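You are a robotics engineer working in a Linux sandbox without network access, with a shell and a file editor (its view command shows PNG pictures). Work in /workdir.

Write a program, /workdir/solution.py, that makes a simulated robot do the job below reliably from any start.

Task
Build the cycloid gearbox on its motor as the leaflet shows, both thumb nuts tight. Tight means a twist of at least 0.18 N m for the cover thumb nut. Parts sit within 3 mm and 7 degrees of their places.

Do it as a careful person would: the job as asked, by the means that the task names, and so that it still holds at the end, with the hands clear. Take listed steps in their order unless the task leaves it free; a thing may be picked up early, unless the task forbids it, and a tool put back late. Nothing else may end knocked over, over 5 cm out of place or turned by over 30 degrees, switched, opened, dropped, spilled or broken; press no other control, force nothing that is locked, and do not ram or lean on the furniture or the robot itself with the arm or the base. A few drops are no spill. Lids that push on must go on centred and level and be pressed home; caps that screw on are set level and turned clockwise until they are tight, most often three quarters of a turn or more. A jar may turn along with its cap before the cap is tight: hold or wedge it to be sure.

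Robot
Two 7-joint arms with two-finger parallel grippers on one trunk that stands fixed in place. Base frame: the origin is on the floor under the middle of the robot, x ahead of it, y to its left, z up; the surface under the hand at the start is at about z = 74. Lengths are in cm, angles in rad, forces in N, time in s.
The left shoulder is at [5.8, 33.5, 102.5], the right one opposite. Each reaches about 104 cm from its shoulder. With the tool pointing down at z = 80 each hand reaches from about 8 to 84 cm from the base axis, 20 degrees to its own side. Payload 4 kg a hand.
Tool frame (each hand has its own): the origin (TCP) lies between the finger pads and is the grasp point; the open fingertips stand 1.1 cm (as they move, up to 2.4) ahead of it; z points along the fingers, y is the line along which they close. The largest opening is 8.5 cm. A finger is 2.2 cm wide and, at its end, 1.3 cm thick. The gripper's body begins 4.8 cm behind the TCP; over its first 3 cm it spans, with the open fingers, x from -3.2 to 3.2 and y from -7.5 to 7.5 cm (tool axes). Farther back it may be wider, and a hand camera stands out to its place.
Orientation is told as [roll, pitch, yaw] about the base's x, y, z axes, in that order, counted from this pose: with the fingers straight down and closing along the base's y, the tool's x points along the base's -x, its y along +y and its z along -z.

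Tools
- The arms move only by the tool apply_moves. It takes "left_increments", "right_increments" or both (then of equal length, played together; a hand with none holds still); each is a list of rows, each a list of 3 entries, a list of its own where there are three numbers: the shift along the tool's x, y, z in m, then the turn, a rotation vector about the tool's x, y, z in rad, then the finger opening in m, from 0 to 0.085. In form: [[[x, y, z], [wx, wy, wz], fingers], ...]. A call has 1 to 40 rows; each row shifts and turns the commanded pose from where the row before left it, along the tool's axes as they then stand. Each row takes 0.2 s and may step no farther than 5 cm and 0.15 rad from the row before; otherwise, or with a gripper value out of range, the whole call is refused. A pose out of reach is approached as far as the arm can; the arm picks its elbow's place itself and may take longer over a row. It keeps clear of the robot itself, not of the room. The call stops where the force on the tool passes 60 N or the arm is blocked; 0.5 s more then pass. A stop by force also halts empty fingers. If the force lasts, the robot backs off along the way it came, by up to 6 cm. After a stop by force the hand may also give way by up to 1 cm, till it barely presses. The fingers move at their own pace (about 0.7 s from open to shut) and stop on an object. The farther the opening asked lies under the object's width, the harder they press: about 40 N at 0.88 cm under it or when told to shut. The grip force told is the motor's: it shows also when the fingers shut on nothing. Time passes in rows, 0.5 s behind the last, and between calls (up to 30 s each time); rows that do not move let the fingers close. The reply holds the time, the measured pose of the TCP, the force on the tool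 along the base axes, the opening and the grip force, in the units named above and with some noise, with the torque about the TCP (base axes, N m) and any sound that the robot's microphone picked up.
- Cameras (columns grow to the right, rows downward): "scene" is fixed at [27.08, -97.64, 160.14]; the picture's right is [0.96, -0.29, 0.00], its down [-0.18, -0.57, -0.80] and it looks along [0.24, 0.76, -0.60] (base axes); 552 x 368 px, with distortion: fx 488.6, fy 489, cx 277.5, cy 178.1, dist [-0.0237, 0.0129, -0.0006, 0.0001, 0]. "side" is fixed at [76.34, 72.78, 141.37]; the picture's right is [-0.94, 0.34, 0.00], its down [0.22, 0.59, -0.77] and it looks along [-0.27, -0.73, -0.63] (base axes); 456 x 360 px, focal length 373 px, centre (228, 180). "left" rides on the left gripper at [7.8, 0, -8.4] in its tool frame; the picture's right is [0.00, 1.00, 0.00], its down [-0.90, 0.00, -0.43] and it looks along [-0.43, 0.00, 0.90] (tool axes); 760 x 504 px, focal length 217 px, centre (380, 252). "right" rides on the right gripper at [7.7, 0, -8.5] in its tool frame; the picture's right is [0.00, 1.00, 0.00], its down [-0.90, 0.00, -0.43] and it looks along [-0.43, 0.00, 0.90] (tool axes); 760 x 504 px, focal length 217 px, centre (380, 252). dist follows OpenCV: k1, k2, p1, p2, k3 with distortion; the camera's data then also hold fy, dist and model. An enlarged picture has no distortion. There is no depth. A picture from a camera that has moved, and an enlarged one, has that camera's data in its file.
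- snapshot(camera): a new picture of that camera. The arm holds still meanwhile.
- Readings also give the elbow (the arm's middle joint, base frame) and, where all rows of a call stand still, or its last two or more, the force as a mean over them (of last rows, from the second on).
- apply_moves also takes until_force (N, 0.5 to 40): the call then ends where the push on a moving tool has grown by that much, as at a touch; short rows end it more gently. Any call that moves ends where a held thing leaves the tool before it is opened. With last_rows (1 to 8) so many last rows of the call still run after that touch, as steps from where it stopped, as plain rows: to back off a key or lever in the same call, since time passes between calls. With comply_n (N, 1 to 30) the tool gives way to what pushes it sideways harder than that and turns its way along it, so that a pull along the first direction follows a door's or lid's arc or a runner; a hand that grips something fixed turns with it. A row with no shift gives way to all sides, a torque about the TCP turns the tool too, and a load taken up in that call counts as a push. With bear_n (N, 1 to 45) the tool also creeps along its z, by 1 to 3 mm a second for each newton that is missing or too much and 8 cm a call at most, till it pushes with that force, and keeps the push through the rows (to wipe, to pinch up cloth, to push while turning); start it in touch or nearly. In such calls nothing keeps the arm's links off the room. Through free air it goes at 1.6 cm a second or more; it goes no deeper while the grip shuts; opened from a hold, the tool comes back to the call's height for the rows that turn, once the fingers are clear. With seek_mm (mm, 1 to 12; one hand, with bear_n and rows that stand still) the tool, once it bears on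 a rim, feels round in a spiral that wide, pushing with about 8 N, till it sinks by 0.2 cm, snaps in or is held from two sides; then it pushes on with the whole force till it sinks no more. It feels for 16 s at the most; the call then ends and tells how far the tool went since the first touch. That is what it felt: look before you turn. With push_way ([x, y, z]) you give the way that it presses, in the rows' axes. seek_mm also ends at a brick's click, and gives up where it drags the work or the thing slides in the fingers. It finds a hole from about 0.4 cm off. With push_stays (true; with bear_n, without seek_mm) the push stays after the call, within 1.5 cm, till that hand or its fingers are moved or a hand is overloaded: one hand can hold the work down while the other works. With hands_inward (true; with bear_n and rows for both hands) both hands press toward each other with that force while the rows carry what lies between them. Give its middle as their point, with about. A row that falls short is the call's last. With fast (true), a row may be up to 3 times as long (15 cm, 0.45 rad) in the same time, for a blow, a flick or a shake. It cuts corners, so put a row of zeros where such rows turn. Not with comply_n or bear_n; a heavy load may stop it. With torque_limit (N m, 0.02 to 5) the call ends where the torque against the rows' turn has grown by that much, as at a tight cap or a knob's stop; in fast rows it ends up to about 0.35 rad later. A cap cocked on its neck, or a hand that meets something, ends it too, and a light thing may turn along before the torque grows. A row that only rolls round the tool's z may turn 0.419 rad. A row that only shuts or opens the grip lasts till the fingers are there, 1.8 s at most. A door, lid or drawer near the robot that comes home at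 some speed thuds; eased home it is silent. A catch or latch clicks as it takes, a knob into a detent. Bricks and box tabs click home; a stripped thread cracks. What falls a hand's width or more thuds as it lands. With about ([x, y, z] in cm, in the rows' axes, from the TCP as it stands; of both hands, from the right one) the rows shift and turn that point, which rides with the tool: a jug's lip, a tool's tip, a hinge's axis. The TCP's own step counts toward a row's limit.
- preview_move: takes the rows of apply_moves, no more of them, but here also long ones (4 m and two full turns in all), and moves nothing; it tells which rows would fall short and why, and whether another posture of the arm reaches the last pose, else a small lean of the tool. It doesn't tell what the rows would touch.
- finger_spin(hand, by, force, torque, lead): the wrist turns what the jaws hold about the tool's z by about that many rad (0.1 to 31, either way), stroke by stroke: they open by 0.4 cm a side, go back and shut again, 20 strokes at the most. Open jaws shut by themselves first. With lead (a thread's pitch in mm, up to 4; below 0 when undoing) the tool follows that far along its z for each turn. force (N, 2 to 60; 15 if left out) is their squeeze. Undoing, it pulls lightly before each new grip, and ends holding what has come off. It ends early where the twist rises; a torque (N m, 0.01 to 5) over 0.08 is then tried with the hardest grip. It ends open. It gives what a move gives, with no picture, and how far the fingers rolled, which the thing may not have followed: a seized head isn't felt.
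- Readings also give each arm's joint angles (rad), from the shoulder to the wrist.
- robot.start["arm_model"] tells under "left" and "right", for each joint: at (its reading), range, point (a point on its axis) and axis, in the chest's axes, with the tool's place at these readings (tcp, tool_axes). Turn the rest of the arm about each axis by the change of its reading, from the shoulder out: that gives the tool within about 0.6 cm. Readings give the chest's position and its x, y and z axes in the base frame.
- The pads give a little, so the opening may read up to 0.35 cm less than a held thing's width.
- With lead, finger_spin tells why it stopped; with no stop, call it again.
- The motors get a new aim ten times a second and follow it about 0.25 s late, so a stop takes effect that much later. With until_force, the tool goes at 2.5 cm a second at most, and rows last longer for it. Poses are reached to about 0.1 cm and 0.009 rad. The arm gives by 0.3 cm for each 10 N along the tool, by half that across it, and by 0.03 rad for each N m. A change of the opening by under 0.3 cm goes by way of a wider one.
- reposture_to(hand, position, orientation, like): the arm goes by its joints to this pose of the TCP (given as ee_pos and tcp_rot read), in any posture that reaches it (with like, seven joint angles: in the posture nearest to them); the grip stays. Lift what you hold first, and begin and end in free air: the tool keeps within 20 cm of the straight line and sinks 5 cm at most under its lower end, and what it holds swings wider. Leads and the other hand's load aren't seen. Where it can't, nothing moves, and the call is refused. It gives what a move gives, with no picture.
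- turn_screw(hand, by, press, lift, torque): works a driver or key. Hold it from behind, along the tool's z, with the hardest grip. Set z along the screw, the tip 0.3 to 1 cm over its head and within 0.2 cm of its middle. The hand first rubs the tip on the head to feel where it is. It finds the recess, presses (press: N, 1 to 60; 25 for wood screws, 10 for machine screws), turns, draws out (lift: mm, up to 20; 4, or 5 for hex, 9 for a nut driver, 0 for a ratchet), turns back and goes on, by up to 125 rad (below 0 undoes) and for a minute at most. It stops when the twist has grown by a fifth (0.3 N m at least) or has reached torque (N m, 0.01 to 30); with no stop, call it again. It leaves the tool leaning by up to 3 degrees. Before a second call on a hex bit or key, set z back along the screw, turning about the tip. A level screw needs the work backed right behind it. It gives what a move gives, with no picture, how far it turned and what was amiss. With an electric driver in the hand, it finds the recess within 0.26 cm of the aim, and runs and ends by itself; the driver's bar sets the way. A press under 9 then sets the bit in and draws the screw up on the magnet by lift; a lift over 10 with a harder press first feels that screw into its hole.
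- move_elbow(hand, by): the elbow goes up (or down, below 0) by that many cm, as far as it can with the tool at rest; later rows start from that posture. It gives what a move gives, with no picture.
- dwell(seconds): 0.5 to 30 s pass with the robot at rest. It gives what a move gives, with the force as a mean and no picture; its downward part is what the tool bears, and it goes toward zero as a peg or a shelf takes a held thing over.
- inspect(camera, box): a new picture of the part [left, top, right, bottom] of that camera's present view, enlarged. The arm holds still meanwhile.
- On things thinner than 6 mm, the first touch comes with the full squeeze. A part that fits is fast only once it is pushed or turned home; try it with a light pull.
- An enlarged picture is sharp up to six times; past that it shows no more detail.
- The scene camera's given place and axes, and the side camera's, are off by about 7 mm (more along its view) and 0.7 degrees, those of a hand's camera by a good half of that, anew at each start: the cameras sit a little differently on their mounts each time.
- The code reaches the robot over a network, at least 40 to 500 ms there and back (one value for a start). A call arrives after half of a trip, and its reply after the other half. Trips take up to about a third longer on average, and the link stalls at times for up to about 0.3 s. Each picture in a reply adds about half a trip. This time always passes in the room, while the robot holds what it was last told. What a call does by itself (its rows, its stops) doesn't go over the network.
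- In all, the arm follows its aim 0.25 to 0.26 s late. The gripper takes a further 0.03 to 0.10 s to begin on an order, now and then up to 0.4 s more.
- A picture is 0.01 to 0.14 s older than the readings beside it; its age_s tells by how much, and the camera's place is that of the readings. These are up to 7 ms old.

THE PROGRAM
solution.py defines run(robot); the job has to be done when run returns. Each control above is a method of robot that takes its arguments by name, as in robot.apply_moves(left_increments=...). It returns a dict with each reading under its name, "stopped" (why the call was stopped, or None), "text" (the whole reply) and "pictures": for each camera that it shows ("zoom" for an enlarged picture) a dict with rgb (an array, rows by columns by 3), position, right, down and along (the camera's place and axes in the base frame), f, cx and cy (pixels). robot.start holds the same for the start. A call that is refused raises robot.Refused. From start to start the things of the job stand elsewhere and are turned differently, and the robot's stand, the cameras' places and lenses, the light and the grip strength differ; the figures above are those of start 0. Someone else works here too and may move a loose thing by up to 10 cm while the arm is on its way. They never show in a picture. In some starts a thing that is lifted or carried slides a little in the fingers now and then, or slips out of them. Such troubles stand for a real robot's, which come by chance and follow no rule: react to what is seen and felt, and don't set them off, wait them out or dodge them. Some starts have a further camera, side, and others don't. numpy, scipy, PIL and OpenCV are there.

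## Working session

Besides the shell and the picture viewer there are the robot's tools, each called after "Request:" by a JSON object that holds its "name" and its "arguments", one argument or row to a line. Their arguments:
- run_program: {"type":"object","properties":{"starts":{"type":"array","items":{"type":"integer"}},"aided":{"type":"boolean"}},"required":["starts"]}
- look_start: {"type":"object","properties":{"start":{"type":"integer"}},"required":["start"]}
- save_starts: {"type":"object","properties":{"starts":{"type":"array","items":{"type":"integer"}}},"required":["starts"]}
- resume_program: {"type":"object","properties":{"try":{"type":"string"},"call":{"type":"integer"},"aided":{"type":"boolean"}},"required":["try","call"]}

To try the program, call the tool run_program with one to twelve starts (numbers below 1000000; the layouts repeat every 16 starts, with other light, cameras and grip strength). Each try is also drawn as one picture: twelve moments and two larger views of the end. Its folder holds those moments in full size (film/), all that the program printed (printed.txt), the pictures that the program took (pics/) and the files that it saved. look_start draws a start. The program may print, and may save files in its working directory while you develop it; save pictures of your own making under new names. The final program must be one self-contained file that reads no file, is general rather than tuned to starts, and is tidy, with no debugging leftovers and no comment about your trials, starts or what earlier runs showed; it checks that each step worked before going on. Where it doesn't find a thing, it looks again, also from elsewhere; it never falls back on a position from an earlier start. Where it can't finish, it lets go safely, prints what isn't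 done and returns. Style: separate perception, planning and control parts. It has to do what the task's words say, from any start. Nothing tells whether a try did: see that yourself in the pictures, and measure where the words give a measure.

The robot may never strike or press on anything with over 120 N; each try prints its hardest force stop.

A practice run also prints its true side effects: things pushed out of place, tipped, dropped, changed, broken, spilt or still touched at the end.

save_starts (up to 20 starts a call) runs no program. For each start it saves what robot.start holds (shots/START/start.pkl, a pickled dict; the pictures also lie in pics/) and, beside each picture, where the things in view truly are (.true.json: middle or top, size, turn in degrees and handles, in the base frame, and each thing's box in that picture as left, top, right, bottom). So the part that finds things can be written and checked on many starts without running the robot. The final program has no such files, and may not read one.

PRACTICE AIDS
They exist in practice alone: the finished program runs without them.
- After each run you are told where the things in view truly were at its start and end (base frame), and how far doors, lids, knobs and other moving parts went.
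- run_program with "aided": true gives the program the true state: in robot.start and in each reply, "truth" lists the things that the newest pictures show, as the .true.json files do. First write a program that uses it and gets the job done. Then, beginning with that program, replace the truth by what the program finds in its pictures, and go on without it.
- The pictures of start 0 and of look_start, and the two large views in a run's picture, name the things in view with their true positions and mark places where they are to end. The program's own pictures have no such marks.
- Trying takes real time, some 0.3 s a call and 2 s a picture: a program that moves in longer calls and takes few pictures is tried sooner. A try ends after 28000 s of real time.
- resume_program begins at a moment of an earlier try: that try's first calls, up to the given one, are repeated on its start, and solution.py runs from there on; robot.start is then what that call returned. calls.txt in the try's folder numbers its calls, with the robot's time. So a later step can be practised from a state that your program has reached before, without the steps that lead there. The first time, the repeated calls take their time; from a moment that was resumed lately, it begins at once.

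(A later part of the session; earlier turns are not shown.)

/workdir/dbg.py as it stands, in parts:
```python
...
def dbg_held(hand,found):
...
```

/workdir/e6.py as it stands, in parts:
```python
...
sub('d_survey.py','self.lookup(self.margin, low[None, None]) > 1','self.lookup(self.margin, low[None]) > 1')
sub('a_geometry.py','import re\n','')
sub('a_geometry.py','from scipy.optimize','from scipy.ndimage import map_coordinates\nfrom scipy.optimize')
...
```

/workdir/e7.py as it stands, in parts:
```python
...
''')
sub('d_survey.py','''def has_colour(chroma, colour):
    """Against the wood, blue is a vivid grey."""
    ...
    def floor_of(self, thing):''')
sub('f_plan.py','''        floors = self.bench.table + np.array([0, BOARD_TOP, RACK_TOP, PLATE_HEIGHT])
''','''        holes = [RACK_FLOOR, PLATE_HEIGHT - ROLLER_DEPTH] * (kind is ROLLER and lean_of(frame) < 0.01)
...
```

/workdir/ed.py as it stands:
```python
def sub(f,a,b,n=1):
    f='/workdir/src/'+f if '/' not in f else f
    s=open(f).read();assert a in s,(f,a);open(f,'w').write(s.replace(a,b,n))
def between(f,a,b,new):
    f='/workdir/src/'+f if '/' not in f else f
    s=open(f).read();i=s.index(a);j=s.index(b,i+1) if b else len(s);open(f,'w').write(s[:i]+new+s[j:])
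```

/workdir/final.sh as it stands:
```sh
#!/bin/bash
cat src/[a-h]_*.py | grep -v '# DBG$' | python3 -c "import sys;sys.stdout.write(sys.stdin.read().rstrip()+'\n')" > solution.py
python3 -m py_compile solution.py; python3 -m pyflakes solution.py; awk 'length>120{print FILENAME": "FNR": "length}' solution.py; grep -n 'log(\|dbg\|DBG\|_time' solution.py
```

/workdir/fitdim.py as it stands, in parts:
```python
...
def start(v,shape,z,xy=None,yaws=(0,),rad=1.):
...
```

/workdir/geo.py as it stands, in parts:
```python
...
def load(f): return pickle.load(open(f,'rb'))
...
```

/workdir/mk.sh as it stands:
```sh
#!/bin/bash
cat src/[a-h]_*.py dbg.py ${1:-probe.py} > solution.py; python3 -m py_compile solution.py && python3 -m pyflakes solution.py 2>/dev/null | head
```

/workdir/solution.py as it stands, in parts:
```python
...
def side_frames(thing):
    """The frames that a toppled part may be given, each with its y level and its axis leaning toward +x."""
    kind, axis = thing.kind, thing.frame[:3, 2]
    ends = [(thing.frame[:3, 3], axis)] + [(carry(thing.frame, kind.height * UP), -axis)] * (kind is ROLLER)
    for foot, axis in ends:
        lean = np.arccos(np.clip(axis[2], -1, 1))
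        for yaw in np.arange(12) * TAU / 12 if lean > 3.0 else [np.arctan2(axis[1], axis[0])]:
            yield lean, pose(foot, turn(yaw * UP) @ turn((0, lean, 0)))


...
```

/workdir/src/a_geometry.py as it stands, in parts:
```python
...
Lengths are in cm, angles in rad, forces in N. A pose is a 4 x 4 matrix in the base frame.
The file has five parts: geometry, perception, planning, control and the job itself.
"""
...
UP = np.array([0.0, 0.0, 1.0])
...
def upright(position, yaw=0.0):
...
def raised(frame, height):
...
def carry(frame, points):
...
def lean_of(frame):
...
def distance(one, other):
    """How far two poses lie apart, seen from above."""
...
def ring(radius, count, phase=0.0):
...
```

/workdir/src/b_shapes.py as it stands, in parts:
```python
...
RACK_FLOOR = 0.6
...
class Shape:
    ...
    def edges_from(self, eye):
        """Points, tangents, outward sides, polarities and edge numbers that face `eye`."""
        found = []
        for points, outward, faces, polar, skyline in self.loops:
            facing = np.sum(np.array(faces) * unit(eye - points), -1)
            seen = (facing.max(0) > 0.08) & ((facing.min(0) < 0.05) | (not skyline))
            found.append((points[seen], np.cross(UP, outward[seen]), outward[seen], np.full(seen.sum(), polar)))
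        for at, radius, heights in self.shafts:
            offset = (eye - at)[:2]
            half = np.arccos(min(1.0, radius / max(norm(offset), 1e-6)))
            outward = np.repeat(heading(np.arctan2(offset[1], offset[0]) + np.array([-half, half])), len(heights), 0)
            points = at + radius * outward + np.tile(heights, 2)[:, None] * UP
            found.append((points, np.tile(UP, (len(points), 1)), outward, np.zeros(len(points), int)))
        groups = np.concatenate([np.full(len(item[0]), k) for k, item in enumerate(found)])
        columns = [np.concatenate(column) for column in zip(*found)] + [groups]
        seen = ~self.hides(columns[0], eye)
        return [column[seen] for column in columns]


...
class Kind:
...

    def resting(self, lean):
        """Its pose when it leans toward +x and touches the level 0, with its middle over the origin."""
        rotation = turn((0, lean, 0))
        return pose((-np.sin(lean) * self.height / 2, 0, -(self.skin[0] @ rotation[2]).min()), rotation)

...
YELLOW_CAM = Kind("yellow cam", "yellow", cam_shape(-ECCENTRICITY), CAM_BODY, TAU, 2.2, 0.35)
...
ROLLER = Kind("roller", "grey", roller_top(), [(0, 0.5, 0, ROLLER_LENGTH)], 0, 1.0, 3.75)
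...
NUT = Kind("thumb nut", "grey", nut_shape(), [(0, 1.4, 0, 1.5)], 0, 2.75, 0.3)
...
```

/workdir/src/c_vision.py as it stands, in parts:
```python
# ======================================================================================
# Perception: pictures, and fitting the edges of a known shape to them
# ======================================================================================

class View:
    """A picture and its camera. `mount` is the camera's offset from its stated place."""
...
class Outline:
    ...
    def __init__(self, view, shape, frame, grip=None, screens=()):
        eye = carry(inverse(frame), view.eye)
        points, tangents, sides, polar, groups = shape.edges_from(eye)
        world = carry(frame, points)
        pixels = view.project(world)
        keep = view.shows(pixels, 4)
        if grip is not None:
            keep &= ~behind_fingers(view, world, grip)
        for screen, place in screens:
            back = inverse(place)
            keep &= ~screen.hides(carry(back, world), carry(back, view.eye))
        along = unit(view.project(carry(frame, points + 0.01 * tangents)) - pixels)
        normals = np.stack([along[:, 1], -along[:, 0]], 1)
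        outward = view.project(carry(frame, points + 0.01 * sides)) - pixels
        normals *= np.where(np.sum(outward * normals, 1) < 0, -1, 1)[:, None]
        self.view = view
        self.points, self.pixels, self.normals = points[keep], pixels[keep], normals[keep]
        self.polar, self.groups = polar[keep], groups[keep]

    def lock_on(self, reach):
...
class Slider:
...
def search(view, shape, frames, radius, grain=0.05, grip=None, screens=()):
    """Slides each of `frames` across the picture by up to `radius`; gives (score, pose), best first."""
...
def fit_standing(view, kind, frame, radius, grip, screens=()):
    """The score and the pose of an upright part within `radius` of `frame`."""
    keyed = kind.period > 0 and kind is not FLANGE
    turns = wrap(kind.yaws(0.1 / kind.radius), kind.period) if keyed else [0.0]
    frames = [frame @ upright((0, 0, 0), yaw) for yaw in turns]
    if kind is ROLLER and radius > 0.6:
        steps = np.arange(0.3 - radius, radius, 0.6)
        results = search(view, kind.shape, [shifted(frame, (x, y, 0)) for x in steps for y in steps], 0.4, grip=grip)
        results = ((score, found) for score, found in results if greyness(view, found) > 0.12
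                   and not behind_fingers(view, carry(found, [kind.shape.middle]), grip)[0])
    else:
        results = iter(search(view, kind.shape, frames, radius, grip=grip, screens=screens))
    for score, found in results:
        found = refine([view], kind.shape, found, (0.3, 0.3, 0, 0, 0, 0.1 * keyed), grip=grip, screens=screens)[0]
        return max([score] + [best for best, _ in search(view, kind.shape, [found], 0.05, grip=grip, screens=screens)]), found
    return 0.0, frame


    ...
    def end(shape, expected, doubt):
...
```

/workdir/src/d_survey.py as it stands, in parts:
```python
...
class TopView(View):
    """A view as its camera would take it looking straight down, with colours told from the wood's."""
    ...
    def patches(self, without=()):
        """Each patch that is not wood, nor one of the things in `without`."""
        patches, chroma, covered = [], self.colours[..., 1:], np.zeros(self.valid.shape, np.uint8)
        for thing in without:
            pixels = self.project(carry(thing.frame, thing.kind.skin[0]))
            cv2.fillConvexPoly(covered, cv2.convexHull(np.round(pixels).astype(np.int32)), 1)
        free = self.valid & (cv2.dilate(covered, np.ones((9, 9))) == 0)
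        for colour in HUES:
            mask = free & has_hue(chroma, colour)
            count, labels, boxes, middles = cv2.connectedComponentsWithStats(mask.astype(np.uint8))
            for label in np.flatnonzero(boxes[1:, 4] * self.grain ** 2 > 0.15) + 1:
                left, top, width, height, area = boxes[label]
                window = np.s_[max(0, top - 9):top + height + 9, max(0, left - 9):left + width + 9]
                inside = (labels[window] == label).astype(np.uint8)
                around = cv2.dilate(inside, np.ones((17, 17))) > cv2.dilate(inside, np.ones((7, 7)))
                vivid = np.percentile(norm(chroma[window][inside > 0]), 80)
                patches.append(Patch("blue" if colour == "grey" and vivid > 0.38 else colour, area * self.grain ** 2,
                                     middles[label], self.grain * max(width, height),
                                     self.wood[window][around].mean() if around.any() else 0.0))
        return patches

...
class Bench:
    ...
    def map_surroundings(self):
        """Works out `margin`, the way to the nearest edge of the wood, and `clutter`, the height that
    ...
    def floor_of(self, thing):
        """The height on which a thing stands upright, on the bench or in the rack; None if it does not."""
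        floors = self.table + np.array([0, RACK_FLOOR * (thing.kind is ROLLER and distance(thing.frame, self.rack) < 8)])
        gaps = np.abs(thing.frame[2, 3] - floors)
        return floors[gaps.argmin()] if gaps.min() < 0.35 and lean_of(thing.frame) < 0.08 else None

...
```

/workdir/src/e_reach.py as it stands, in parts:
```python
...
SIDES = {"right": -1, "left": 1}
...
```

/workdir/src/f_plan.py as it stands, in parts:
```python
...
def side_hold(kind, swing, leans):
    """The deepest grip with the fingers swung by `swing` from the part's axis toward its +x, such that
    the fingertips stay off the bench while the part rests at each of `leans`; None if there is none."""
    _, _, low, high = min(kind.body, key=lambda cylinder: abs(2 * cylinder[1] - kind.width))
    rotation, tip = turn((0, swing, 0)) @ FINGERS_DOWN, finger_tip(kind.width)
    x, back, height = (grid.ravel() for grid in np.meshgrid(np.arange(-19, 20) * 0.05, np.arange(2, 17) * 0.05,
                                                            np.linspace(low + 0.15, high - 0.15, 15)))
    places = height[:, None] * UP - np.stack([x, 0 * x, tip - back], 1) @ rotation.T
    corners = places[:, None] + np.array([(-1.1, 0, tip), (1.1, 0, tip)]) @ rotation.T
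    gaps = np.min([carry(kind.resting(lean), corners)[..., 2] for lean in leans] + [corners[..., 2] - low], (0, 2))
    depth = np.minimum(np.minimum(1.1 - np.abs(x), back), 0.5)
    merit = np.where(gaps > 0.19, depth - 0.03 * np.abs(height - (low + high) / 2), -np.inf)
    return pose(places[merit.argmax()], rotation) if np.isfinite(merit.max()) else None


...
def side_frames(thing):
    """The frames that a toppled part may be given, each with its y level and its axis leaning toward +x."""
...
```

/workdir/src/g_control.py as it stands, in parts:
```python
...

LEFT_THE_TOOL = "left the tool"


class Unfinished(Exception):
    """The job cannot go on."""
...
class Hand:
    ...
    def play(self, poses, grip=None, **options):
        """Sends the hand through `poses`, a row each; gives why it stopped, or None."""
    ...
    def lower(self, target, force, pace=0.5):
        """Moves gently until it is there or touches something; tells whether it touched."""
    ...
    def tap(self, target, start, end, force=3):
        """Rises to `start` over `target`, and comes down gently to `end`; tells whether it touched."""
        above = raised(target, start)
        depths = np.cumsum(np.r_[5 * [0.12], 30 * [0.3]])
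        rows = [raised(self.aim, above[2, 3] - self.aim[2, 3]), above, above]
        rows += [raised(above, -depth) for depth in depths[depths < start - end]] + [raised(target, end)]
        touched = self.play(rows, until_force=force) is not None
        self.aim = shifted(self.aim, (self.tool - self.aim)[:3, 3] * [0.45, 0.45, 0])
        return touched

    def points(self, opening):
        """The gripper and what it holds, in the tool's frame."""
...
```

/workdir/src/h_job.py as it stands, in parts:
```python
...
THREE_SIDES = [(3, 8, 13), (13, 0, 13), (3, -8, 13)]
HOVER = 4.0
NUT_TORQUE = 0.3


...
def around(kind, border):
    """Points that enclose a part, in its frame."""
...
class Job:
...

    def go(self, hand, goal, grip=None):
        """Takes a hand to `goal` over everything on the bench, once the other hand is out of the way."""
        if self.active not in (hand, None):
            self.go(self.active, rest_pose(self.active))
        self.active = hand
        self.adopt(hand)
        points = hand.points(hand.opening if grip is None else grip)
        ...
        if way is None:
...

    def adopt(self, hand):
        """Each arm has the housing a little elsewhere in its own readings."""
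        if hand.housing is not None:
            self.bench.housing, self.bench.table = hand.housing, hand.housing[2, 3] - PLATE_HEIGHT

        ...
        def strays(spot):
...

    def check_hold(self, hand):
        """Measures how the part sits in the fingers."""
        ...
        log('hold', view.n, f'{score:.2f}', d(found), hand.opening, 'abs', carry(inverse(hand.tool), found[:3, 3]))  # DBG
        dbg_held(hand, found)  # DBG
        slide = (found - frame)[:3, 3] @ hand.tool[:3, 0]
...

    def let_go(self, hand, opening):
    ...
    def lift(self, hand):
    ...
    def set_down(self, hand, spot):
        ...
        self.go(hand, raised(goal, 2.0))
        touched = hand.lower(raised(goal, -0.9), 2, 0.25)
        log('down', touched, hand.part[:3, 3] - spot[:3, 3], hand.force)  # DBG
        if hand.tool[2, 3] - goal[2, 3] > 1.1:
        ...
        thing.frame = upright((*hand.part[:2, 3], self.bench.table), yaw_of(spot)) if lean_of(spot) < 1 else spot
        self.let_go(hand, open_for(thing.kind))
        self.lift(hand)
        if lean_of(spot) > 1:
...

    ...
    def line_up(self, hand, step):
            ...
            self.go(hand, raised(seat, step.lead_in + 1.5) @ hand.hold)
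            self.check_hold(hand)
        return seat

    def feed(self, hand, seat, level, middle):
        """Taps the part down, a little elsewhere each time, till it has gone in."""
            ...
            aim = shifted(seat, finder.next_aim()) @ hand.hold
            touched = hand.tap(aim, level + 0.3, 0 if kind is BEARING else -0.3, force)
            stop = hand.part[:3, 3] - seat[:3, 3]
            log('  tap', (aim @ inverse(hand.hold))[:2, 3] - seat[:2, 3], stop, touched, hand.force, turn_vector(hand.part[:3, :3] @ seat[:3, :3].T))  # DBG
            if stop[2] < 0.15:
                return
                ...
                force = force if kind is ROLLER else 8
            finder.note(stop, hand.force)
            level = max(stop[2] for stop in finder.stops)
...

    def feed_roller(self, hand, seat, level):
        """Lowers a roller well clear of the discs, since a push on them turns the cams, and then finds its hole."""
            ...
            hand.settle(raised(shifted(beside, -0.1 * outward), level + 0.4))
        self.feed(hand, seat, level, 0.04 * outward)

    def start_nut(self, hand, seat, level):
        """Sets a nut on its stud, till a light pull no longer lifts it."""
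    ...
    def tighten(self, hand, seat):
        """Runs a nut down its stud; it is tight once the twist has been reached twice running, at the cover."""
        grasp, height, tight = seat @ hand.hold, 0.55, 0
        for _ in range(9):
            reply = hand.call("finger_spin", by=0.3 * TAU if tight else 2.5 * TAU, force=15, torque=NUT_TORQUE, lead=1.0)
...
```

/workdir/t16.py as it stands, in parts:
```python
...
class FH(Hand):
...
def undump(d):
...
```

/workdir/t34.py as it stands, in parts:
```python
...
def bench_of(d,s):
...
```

```bash
cd /workdir && grep -h 'spin' runs/031*/log.txt | sed 's/  */ /g; s/\[[-0-9. ]* \([-0-9.]*\) *\]/z\1/2' | cut -c1-170 | sed 's/the twist//; s/stopped//' | head -40; grep -n "reply\b" src/g_control.py | head -20; grep -n "groups" src/*.py
```

```text
[456] spin [0.073 0.053 0.45 ] None [':', '15.708', 'strokes:', '6']
[458] spin [-0.003 0.018 0.21 ] None [':', '15.708', 'strokes:', '6']
[460] spin [-0.072 -0.074 -0.201]  at the wrist rose to the torque asked for [':', '7.575', 'strokes:', '6', 'stopp']
[462] spin [-0.013 0.029 -0.011]  at the wrist rose to the torque asked for [':', '0.017', 'strokes:', '2', 'stopp']
[491] spin [-0.138 -0.036 0.32 ] None [':', '15.708', 'strokes:', '6']
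[493] spin [-0.032 0.022 0.17 ] None [':', '15.708', 'strokes:', '6']
[495] spin [-0.034 -0.075 -0.1 ]  at the wrist rose to the torque asked for [':', '6.493', 'strokes:', '5', 'stopp']
[497] spin [-0.044 -0.067 0.02 ]  at the wrist rose to the torque asked for [':', '0.035', 'strokes:', '2', 'stopp']
[441] spin [0.126 0.211 0.221] None [':', '15.708', 'strokes:', '6']
[443] spin [0.22 0.228 0.181] None [':', '15.708', 'strokes:', '6']
[445] spin [-0.051 0.019 0.01 ]  at the wrist rose to the torque asked for [':', '6.493', 'strokes:', '5', 'stopp']
[447] spin [-0.213 0.043 0.03 ]  at the wrist rose to the torque asked for [':', '0.0', 'strokes:', '2', '']
[475] spin [0.051 0.184 0.33 ] None [':', '15.533', 'strokes:', '6']
[477] spin [-0.01 0.125 0.21 ] None [':', '15.708', 'strokes:', '6']
[479] spin [-0.007 0.026 -0.08 ]  at the wrist rose to the torque asked for [':', '6.667', 'strokes:', '5', 'stopp']
[481] spin [-0.045 0.015 0.051]  at the wrist rose to the torque asked for [':', '0.017', 'strokes:', '2', 'stopp']
[397] spin [ 0.008 -0.073 0.42 ] None [':', '15.708', 'strokes:', '6']
[399] spin [-0.034 -0.112 0.2 ] None [':', '12.741', 'strokes:', '5']
[401] spin [-0.05 -0.102 0.06 ]  at the wrist rose to the torque asked for [':', '9.634', 'strokes:', '6', 'stopp']
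[403] spin [-0.064 -0.097 0.01 ]  at the wrist rose to the torque asked for [':', '0.017', 'strokes:', '2', 'stopp']
[430] spin [-0.044 -0.083 0.331] None [':', '15.708', 'strokes:', '6']
[432] spin [-0.092 -0.124 0.12 ] None [':', '15.708', 'strokes:', '6']
[434] spin [-0.09 -0.104 -0.01 ]  at the wrist rose to the torque asked for [':', '6.493', 'strokes:', '5', 'stopp']
[436] spin [ 0.119 -0.033 0.02 ]  at the wrist rose to the torque asked for [':', '0.017', 'strokes:', '2', 'stopp']
[425] spin [-0.096 0.051 0.41 ] None [':', '15.708', 'strokes:', '6']
[427] spin [-0.069 0.086 0.07 ] None [':', '15.708', 'strokes:', '6']
[429] spin [-0.056 0.102 0.04 ]  at the wrist rose to the torque asked for [':', '5.952', 'strokes:', '4', 'stopp']
[431] spin [-0.026 0.143 0.071]  at the wrist rose to the torque asked for [':', '0.017', 'strokes:', '2', 'stopp']
[449] spin [0.039 0.024 0.32 ] None [':', '15.359', 'strokes:', '6']
[451] spin [0.009 0.054 0.181] None [':', '15.708', 'strokes:', '6']
[453] spin [ 0.014 -0.017 0.05 ]  at the wrist rose to the torque asked for [':', '6.964', 'strokes:', '5', 'stopp']
[455] spin [-0.007 -0.047 -0.05 ]  at the wrist rose to the torque asked for [':', '0.035', 'strokes:', '2', 'stopp']
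39:    def take_in(self, reply):
40:        self.reply = reply
41:        rotation = Rotation.from_euler("xyz", reply[self.side + "_tcp_rot"]).as_matrix()
42:        self.tool = pose(reply[self.side + "_ee_pos"], rotation @ FINGERS_DOWN)
43:        self.force = np.array(reply[self.side + "_contact_force"], float)
44:        self.opening = reply[self.side + "_opening"]
45:        self.last_joint = reply[self.side + "_joint angles"][6]
46:        return reply
57:        reply = self.take_in(self.ask(control, hand=self.side, **arguments))
59:        return reply
73:            reply = self.take_in(self.ask("apply_moves", **{self.side + "_increments": rows}, **options))
74:            if reply["stopped"] and 'as much as was asked' not in reply["stopped"]: log('STOP', reply["stopped"], self.opening, self.tool[:3, 3])  # DBG
75:            if 'sound' in reply['text'] or 'heard' in reply['text']: log('SOUND', reply['text'][-200:])  # DBG
76:            if reply["stopped"] and "until_force" in options and distance(self.aim, self.tool) < 0.3:
78:            elif reply["stopped"] or "bear_n" in options:
80:            if self.held and (not self.grips(self.held.kind) or LEFT_THE_TOOL in (reply["stopped"] or "")):
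84:            if reply["stopped"]:
85:                return reply["stopped"]
src/b_shapes.py:89:        groups = np.concatenate([np.full(len(item[0]), k) for k, item in enumerate(found)])
src/b_shapes.py:90:        columns = [np.concatenate(column) for column in zip(*found)] + [groups]
src/c_vision.py:68:        points, tangents, sides, polar, groups = shape.edges_from(eye)
src/c_vision.py:83:        self.polar, self.groups = polar[keep], groups[keep]
```

```bash
cd /workdir && cp -r src src_033 && python3 - <<'E'
from ed import *
import re,textwrap
# unused edge numbers
sub('b_shapes.py','''        groups = np.concatenate([np.full(len(item[0]), k) for k, item in enumerate(found)])
        columns = [np.concatenate(column) for column in zip(*found)] + [groups]
''','''        columns = [np.concatenate(column) for column in zip(*found)]
''')
sub('b_shapes.py','Points, tangents, outward sides, polarities and edge numbers that face `eye`.','The points, tangents, outward sides and polarities of the edges that face `eye`.')
sub('c_vision.py','points, tangents, sides, polar, groups = ','points, tangents, sides, polar = ')
sub('c_vision.py','''        self.view = view
        self.points, self.pixels, self.normals = points[keep], pixels[keep], normals[keep]
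        self.polar, self.groups = polar[keep], groups[keep]
''','''        self.view = view
        self.points, self.pixels, self.normals, self.polar = points[keep], pixels[keep], normals[keep], polar[keep]
        self.found = self.weights = None
''')
sub('c_vision.py','''        return max([score] + [best for best, _ in search(view, kind.shape, [found], 0.05, grip=grip, screens=screens)]), found
''','''        rescored = search(view, kind.shape, [found], 0.05, grip=grip, screens=screens)
        return max([score] + [best for best, _ in rescored]), found
''')
sub('d_survey.py','count, labels, boxes, middles = cv2','_, labels, boxes, middles = cv2')
sub('d_survey.py','''        floors = self.table + np.array([0, RACK_FLOOR * (thing.kind is ROLLER and distance(thing.frame, self.rack) < 8)])
''','''        racked = thing.kind is ROLLER and distance(thing.frame, self.rack) < 8
        floors = self.table + np.array([0, RACK_FLOOR * racked])
''')
sub('a_geometry.py','The file has five parts: geometry, perception, planning, control and the job itself.',"The file's parts are geometry, the kit's shapes, perception, planning, control and the job itself.")
sub('g_control.py','        self.reply = reply\n','        self.reply = reply  # DBG\n')
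sub('g_control.py','elif reply["stopped"] or "bear_n" in options:','elif reply["stopped"]:')
# move hand-only actions into the control part
s=open('src/h_job.py').read()
def cut(name):
    global s
    m=re.search(r'    def '+name+r'\(self.*?(?=\n    def |\n    # )',s,re.S);s=s[:m.start()]+s[m.end()+1:];return m.group(0)
meth=''.join(cut(n).replace('(self, hand','(self').replace('hand.','self.').replace('dbg_held(hand','dbg_held(self')+'\n' for n in('let_go','lift','check_hold'))
funcs=''.join(textwrap.dedent(cut(n)).replace('(self, ','(').replace('self.feed(','feed(').replace('self.bench.housing','hand.housing')+'\n\n' for n in('feed','feed_roller','start_nut','tighten'))
for n in('feed_roller','feed','start_nut','tighten'): s=s.replace(f'self.{n}(',f'{n}(')
s=s.replace('self.check_hold(hand)','hand.check_hold()').replace('self.lift(hand)','hand.lift()').replace('self.let_go(hand, ','hand.let_go(')
a=re.search(r'def around.*?\n\n\n',s,re.S).group(0);s=s.replace(a,'').replace('HOVER = 4.0\nNUT_TORQUE = 0.3\n','')
s=s.replace('touched = hand.lower(raised(goal, -0.9), 2, 0.25)','hand.lower(raised(goal, -0.9), 2, 0.25)').replace("log('down', touched,","log('down',")
s=re.sub(r'around\((\w+), ',r'\1.surround(',s)
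open('src/h_job.py','w').write(s)
meth=re.sub(r'around\((\w+), ',r'\1.surround(',meth)
funcs=funcs.replace('touched = hand.tap(','hand.tap(').replace('stop, touched, hand.force','stop, hand.force').replace('range(9)','range(12)')
g=open('src/g_control.py').read().rstrip()+'\n\n'+meth.rstrip()+'\n\n\n'
g+='''# ======================================================================================
# Control: putting a part in by feel
# ======================================================================================

'''+funcs
g=g.replace('LEFT_THE_TOOL = "left the tool"\n','LEFT_THE_TOOL = "left the tool"\nHOVER = 4.0\nNUT_TORQUE = 0.3\n')
open('src/g_control.py','w').write(g)
sub('b_shapes.py','''    def resting(self, lean):''','''    def surround(self, border):
        """Points that enclose it, in its frame."""
        return np.vstack([ring(self.radius + border, 12) + z * UP for z in (0, self.height)])

    def resting(self, lean):''')
sub('g_control.py','''end`; tells whether it touched."""
        above''','''end` or till it touches."""
        above''')
sub('g_control.py','touched = self.play(rows, until_force=force) is not None','self.play(rows, until_force=force)')
sub('g_control.py','        return touched\n','')
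E
./final.sh 2>&1 | grep -v pyflakes; sed -n '/^    def look(self/,$p' solution.py | sed -n '1,125p'
```

```text
401:            logs = np.log(cv2.GaussianBlur(self.rgb.astype(np.float32), (0, 0), 0.8) + level)
    def look(self, points):
        """An enlarged picture that just holds `points`."""
        pixels = self.view_from(self.tool).project(np.reshape(points, (-1, 3)))
        low, high = pixels.min(0), pixels.max(0)
        zoom = np.clip(np.min(self.size / np.maximum(high - low, 1)), 1, 6)
        return self.picture((low + high) / 2, zoom)

    def let_go(self, opening):
        self.held = None
        self.set_grip(opening)

    def lift(self):
        self.move(self.reach.drawn_in(raised(self.aim, HOVER)), pace=1.5)

    def check_hold(self):
        """Measures how the part sits in the fingers."""
        kind, frame = self.held.kind, self.part
        view = self.look(carry(frame, kind.surround(0.6)))
        score, found = fit_in_hand(view, kind, frame, self.opening)
        slide = (found - frame)[:3, 3] @ self.tool[:3, 0]
        if score < 0.45 or abs(slide) > 0.3 or lean_of(inverse(frame) @ found) > 0.045:
            raise Trouble(f"the {kind.name} has slid in the fingers")
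        self.hold = inverse(found) @ self.tool


# ======================================================================================
# Control: putting a part in by feel
# ======================================================================================

def feed(hand, seat, level, middle):
    """Taps the part down, a little elsewhere each time, till it has gone in."""
    kind, finder = hand.held.kind, HoleFinder(middle, hand.tool[:3, 0])
    force = 8 if kind in CAMS else 3
    for _ in range(20):
        aim = shifted(seat, finder.next_aim()) @ hand.hold
        hand.tap(aim, level + 0.3, 0 if kind is BEARING else -0.3, force)
        stop = hand.part[:3, 3] - seat[:3, 3]
        if stop[2] < 0.15:
            return
        if stop[2] < level - 0.4:
            finder, level = HoleFinder(stop, hand.tool[:3, 0]), stop[2]
            force = force if kind is ROLLER else 8
        finder.note(stop, hand.force)
        level = max(stop[2] for stop in finder.stops)
    raise Trouble(f"the {kind.name} does not go in")


def feed_roller(hand, seat, level):
    """Lowers a roller well clear of the discs, since a push on them turns the cams, and then finds its hole."""
    outward = unit((seat - hand.housing)[:3, 3] * [1, 1, 0])
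    beside = shifted(seat, 0.25 * outward) @ hand.hold
    hand.move(raised(beside, level + 0.5), pace=0.7)
    if not hand.lower(raised(beside, ROLLER_DEPTH + 0.45), 3, 0.35):
        level = ROLLER_DEPTH
        hand.settle(raised(shifted(beside, -0.1 * outward), level + 0.4))
    feed(hand, seat, level, 0.04 * outward)


def start_nut(hand, seat, level):
    """Sets a nut on its stud, till a light pull no longer lifts it."""
    finder = HoleFinder(np.zeros(3), hand.tool[:3, 0])
    for _ in range(20):
        hand.tap(shifted(seat, finder.next_aim()) @ hand.hold, level + 0.35, 0.0)
        finder.note(hand.part[:3, 3] - seat[:3, 3], hand.force)
        level = max(stop[2] for stop in finder.stops)
        if hand.lower(raised(hand.aim, 0.45), 4, 0.15):
            hand.held = None
            return
    raise Trouble("the thumb nut does not take the thread")


def tighten(hand, seat):
    """Runs a nut down its stud; it is tight once the twist has been reached twice running, at the cover."""
    grasp, height, tight = seat @ hand.hold, 0.55, 0
    for _ in range(12):
        reply = hand.call("finger_spin", by=0.3 * TAU if tight else 2.5 * TAU, force=15, torque=NUT_TORQUE, lead=1.0)
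        hand.grip = hand.opening
        height = max(0.0, height - 0.1 * reply["fingers rolled"] / TAU)
        tight = tight + 1 if "torque asked for" in (reply["stopped"] or "") else 0
        if tight == 2 and height < 0.25:
            return
        hand.move(shifted(hand.aim, seat[:3, 3] + (height + (grasp - seat)[2, 3]) * UP - hand.aim[:3, 3]))
    raise Unfinished("a thumb nut does not come tight")


# ======================================================================================
# The job
# ======================================================================================

ELBOW_UP = [-0.5, 0.05, -0.3, 1.7, 0.0, 1.4, 0.3]
SURVEY = {"right": [(58, -34), (80, -34), (80, 0), (58, 0)], "left": [(58, 34), (80, 34)]}
CALIBRATION = [(0.0, 0.0, (3, 0, 18)), (1.2, 0.35, (0, 5, 12)), (2.3, 0.0, (0, 0, 10)), (1.8, -0.3, (8, -6, 15)),
               (0.0, 0.0, (0, 0, 10)), (-1.2, -0.35, (0, -5, 12)), (-1.8, 0.3, (8, 6, 19)), (-2.3, 0.0, (0, 0, 10))]
THREE_SIDES = [(3, 8, 13), (13, 0, 13), (3, -8, 13)]


def rest_pose(hand):
    return tool_pose((36, 42 * hand.reach.sign, TABLE_HEIGHT + 34), np.pi)


class Job:
    def __init__(self, robot):
        self.hands = [Hand(robot, side) for side in SIDES]
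        self.bench = Bench()
        self.active = None
        self.last_seen = {}
        self.tries = collections.Counter()

    # Getting about and looking

    def go(self, hand, goal, grip=None):
        """Takes a hand to `goal` over everything on the bench, once the other hand is out of the way."""
        if self.active not in (hand, None):
            self.go(self.active, rest_pose(self.active))
        self.active = hand
        self.adopt(hand)
        points = hand.points(hand.opening if grip is None else grip)
        way = route(hand, Room(self.bench, hand.held), goal, points)
        if way is None:
            raise Trouble(f"no free way for the {hand.side} hand")
        hand.move(*way, grip=grip)

    def adopt(self, hand):
        """Each arm has the housing a little elsewhere in its own readings."""
        if hand.housing is not None:
```

```bash
cd /workdir && cat > t39.py <<'E'
from t34 import *
d=load('runs/029_start10/wide072.pkl');b=bench_of(d,10);v=V('029_start10',72);top=TopView(v,b.table)
print('strays',[p.round(1) for p in b.strays(top,ROLLER)],[(x['centre'],x['tilt']) for x in d['truth'] if 'roller' in x['name'] and x['tilt']>5])
E
python3 t39.py; sed -n 1,40p t32.py | cut -c1-220
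```

```text
strays [array([ 66.1, -27.6,  76.2])] [([66.4, -27.6, 74.5], 90)]
from t16 import *
B=load('benches.pkl')
rng=np.random.default_rng(int(sys.argv[1]))
for kind in (ROLLER,YELLOW_CAM,NUT,FLANGE):
  for tilt in np.arange(-10,11,2)*.1:
    for lean,rest in ([(np.pi/2,0),(np.pi/2,np.pi/2)] if kind in(ROLLER,NUT) else [(1.78,.3),(np.pi,1.78)] if kind is YELLOW_CAM else [(1.41,0)]):
        h=side_hold(kind,tilt-lean,(lean,rest)) if abs(tilt-lean+rest)<1.05 else None
        if h is not None and sys.argv[1]=='0': print(kind.name,round(tilt,1),round(lean,2),round(rest,2),h[:3,3].round(2))
for s in map(int,sys.argv[2:]):
    b=undump(B[s]);b.map_surroundings();st=load(f'shots/{s}/start.pkl');H=[FH(st,x) for x in SIDES]
    steps=ordered_steps(H,b)
    for kind,lean in ((ROLLER,np.pi/2),(ROLLER,np.pi/2),(YELLOW_CAM,np.pi),(NUT,np.pi/2),(FLANGE,1.41)):
        step=[x for x in steps if x.kind is kind][0]
        th=[t for t in b.loose if t.kind is kind][0];old=th.frame
        while True:
            p=(b.rack[:3,3] if kind is ROLLER else old[:3,3]);a=rng.uniform(-.1,1.1);p=p*a+(1-a)*b.housing[:3,3]+rng.normal(0,4,3);p[2]=b.table
            if Room(b,th).gaps(p[None]+[0,0,.5])[0]>2.5 and b.lookup(b.margin,p[None,None])>3: break
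        th.frame=upright(p,rng.uniform(0,TAU))@resting(kind,lean);t0=time.time();line=f'{s} {kind.name} {p[:2].round()} gap {Room(b,th).gaps(p[None]+[0,0,.5])[0]:.1f}:'
        for k in range(4):
            pl=make_plan(H,b,th,step)
            if pl is None: line+=' NONE';break
            if pl.spot is None: line+=' direct';break
            hold=inverse(th.frame if pl.frame is None else pl.frame)@pl.grasp
            line+=f' [{pl.hand.side[0]} t{lean_of(pl.grasp@pose(rotation=FINGERS_DOWN)):.2f} -> t{lean_of(pl.spot@hold@pose(rotation=FINGERS_DOWN)):.2f} lean {lean_of(pl.spot):.2f} {pl.spot[:2,3].round()}]'
            th.frame=pl.spot if lean_of(pl.spot)>1 else upright((*pl.spot[:2,3],b.table))
        print(line,round(time.time()-t0),flush=True);th.frame=old
```

```bash
cd /workdir && sed -i 's/@resting(kind,lean)/@kind.resting(lean)/; s/((ROLLER,np.pi\/2),(ROLLER,np.pi\/2),(YELLOW_CAM,np.pi),(NUT,np.pi\/2),(FLANGE,1.41))/((ROLLER,np.pi\/2),(YELLOW_CAM,np.pi),(YELLOW_CAM,1.78),(NUT,np.pi),(FLANGE,1.41))/' t32.py && python3 t32.py 1 2 5 2>&1 | cut -c1-220; ./mk.sh
```

```text
2 roller [ 58. -26.] gap 2.9: [r t0.90 -> t0.67 lean 0.00 [ 56. -28.]] direct 1
2 yellow cam [81. 50.] gap 8.0: NONE 1
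2 yellow cam [77. 27.] gap 6.6: [l t0.70 -> t0.78 lean 0.30 [72. 25.]] direct 1
2 thumb nut [52.  7.] gap 4.9: NONE 1
2 flange [59. 41.] gap 8.0: [l t0.70 -> t0.71 lean 0.00 [60. 39.]] direct 2
5 roller [ 64. -22.] gap 2.9: [r t0.80 -> t0.77 lean 0.00 [ 56. -24.]] direct 1
5 yellow cam [63.  3.] gap 3.0: NONE 2
5 yellow cam [73. 11.] gap 3.2: [l t0.70 -> t0.78 lean 0.30 [52.  7.]] direct 1
5 thumb nut [69.  3.] gap 4.1: NONE 1
5 flange [54.  2.] gap 5.0: [l t0.70 -> t0.71 lean 0.00 [57.  4.]] direct 2
```

```bash
cd /workdir && cat > t40.py <<'E'
from t16 import *
B=load('benches.pkl')
for kind,rest in((NUT,np.pi/2),(YELLOW_CAM,1.78)):
  print(kind.name,[(round(t,1),None if (h:=side_hold(kind,t-np.pi,(np.pi,rest))) is None else h[:3,3].round(2)) for t in np.arange(3,11)*.1])
s=5;b=undump(B[s]);b.map_surroundings();st=load(f'shots/{s}/start.pkl');H=[FH(st,x) for x in SIDES]
th=[t for t in b.loose if t.kind is NUT][0];th.frame=upright([69,3,b.table])@NUT.resting(np.pi)
print(lean_of(th.frame),[round(l,2) for l,f in side_frames(th)])
E
python3 t40.py
```

```text
thumb nut [(np.float64(0.3), array([-0.54,  0.  , -1.26])), (np.float64(0.4), array([-0.72,  0.  , -1.29])), (np.float64(0.5), array([-0.88,  0.  , -1.29])), (np.float64(0.6), None), (np.float64(0.7), None), (np.float64(0.8), None), (np.float64(0.9), None), (np.float64(1.0), None)]
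yellow cam [(np.float64(0.3), array([-0.7,  0. , -1.6])), (np.float64(0.4), None), (np.float64(0.5), None), (np.float64(0.6), None), (np.float64(0.7), None), (np.float64(0.8), None), (np.float64(0.9), None), (np.float64(1.0), None)]
3.141592653589793 [np.float64(3.14), np.float64(3.14), np.float64(3.14), np.float64(3.14), np.float64(3.14), np.float64(3.14), np.float64(3.14), np.float64(3.14), np.float64(3.14), np.float64(3.14), np.float64(3.14), np.float64(3.14)]
```

```bash
cd /workdir && python3 - <<'E'
from ed import *
sub('f_plan.py','''    gaps = np.min([carry(kind.resting(lean), corners)[..., 2] for lean in leans] + [corners[..., 2] - low], (0, 2))
''','''    over_collar = [corners[..., 2] - low] if kind.radius > kind.width / 2 + 0.1 else []
    gaps = np.min([carry(kind.resting(lean), corners)[..., 2] for lean in leans] + over_collar, (0, 2))
''')
E
python3 t32.py 1 2 5 2>&1 | grep 'nut\|roller' | cut -c1-220; ./mk.sh
```

```text
2 roller [ 58. -26.] gap 2.9: [r t0.90 -> t0.67 lean 0.00 [ 56. -28.]] direct 2
2 thumb nut [52.  7.] gap 4.9: [r t0.80 -> t0.77 lean 1.57 [51. -5.]] [r t0.70 -> t0.87 lean 0.00 [ 52. -14.]] direct 4
5 roller [ 64. -22.] gap 2.9: [r t0.80 -> t0.77 lean 0.00 [ 56. -24.]] direct 1
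5 thumb nut [69.  3.] gap 4.1: [l t0.80 -> t0.77 lean 1.57 [52.  7.]] [l t0.70 -> t0.87 lean 0.00 [52.  8.]] direct 3
```

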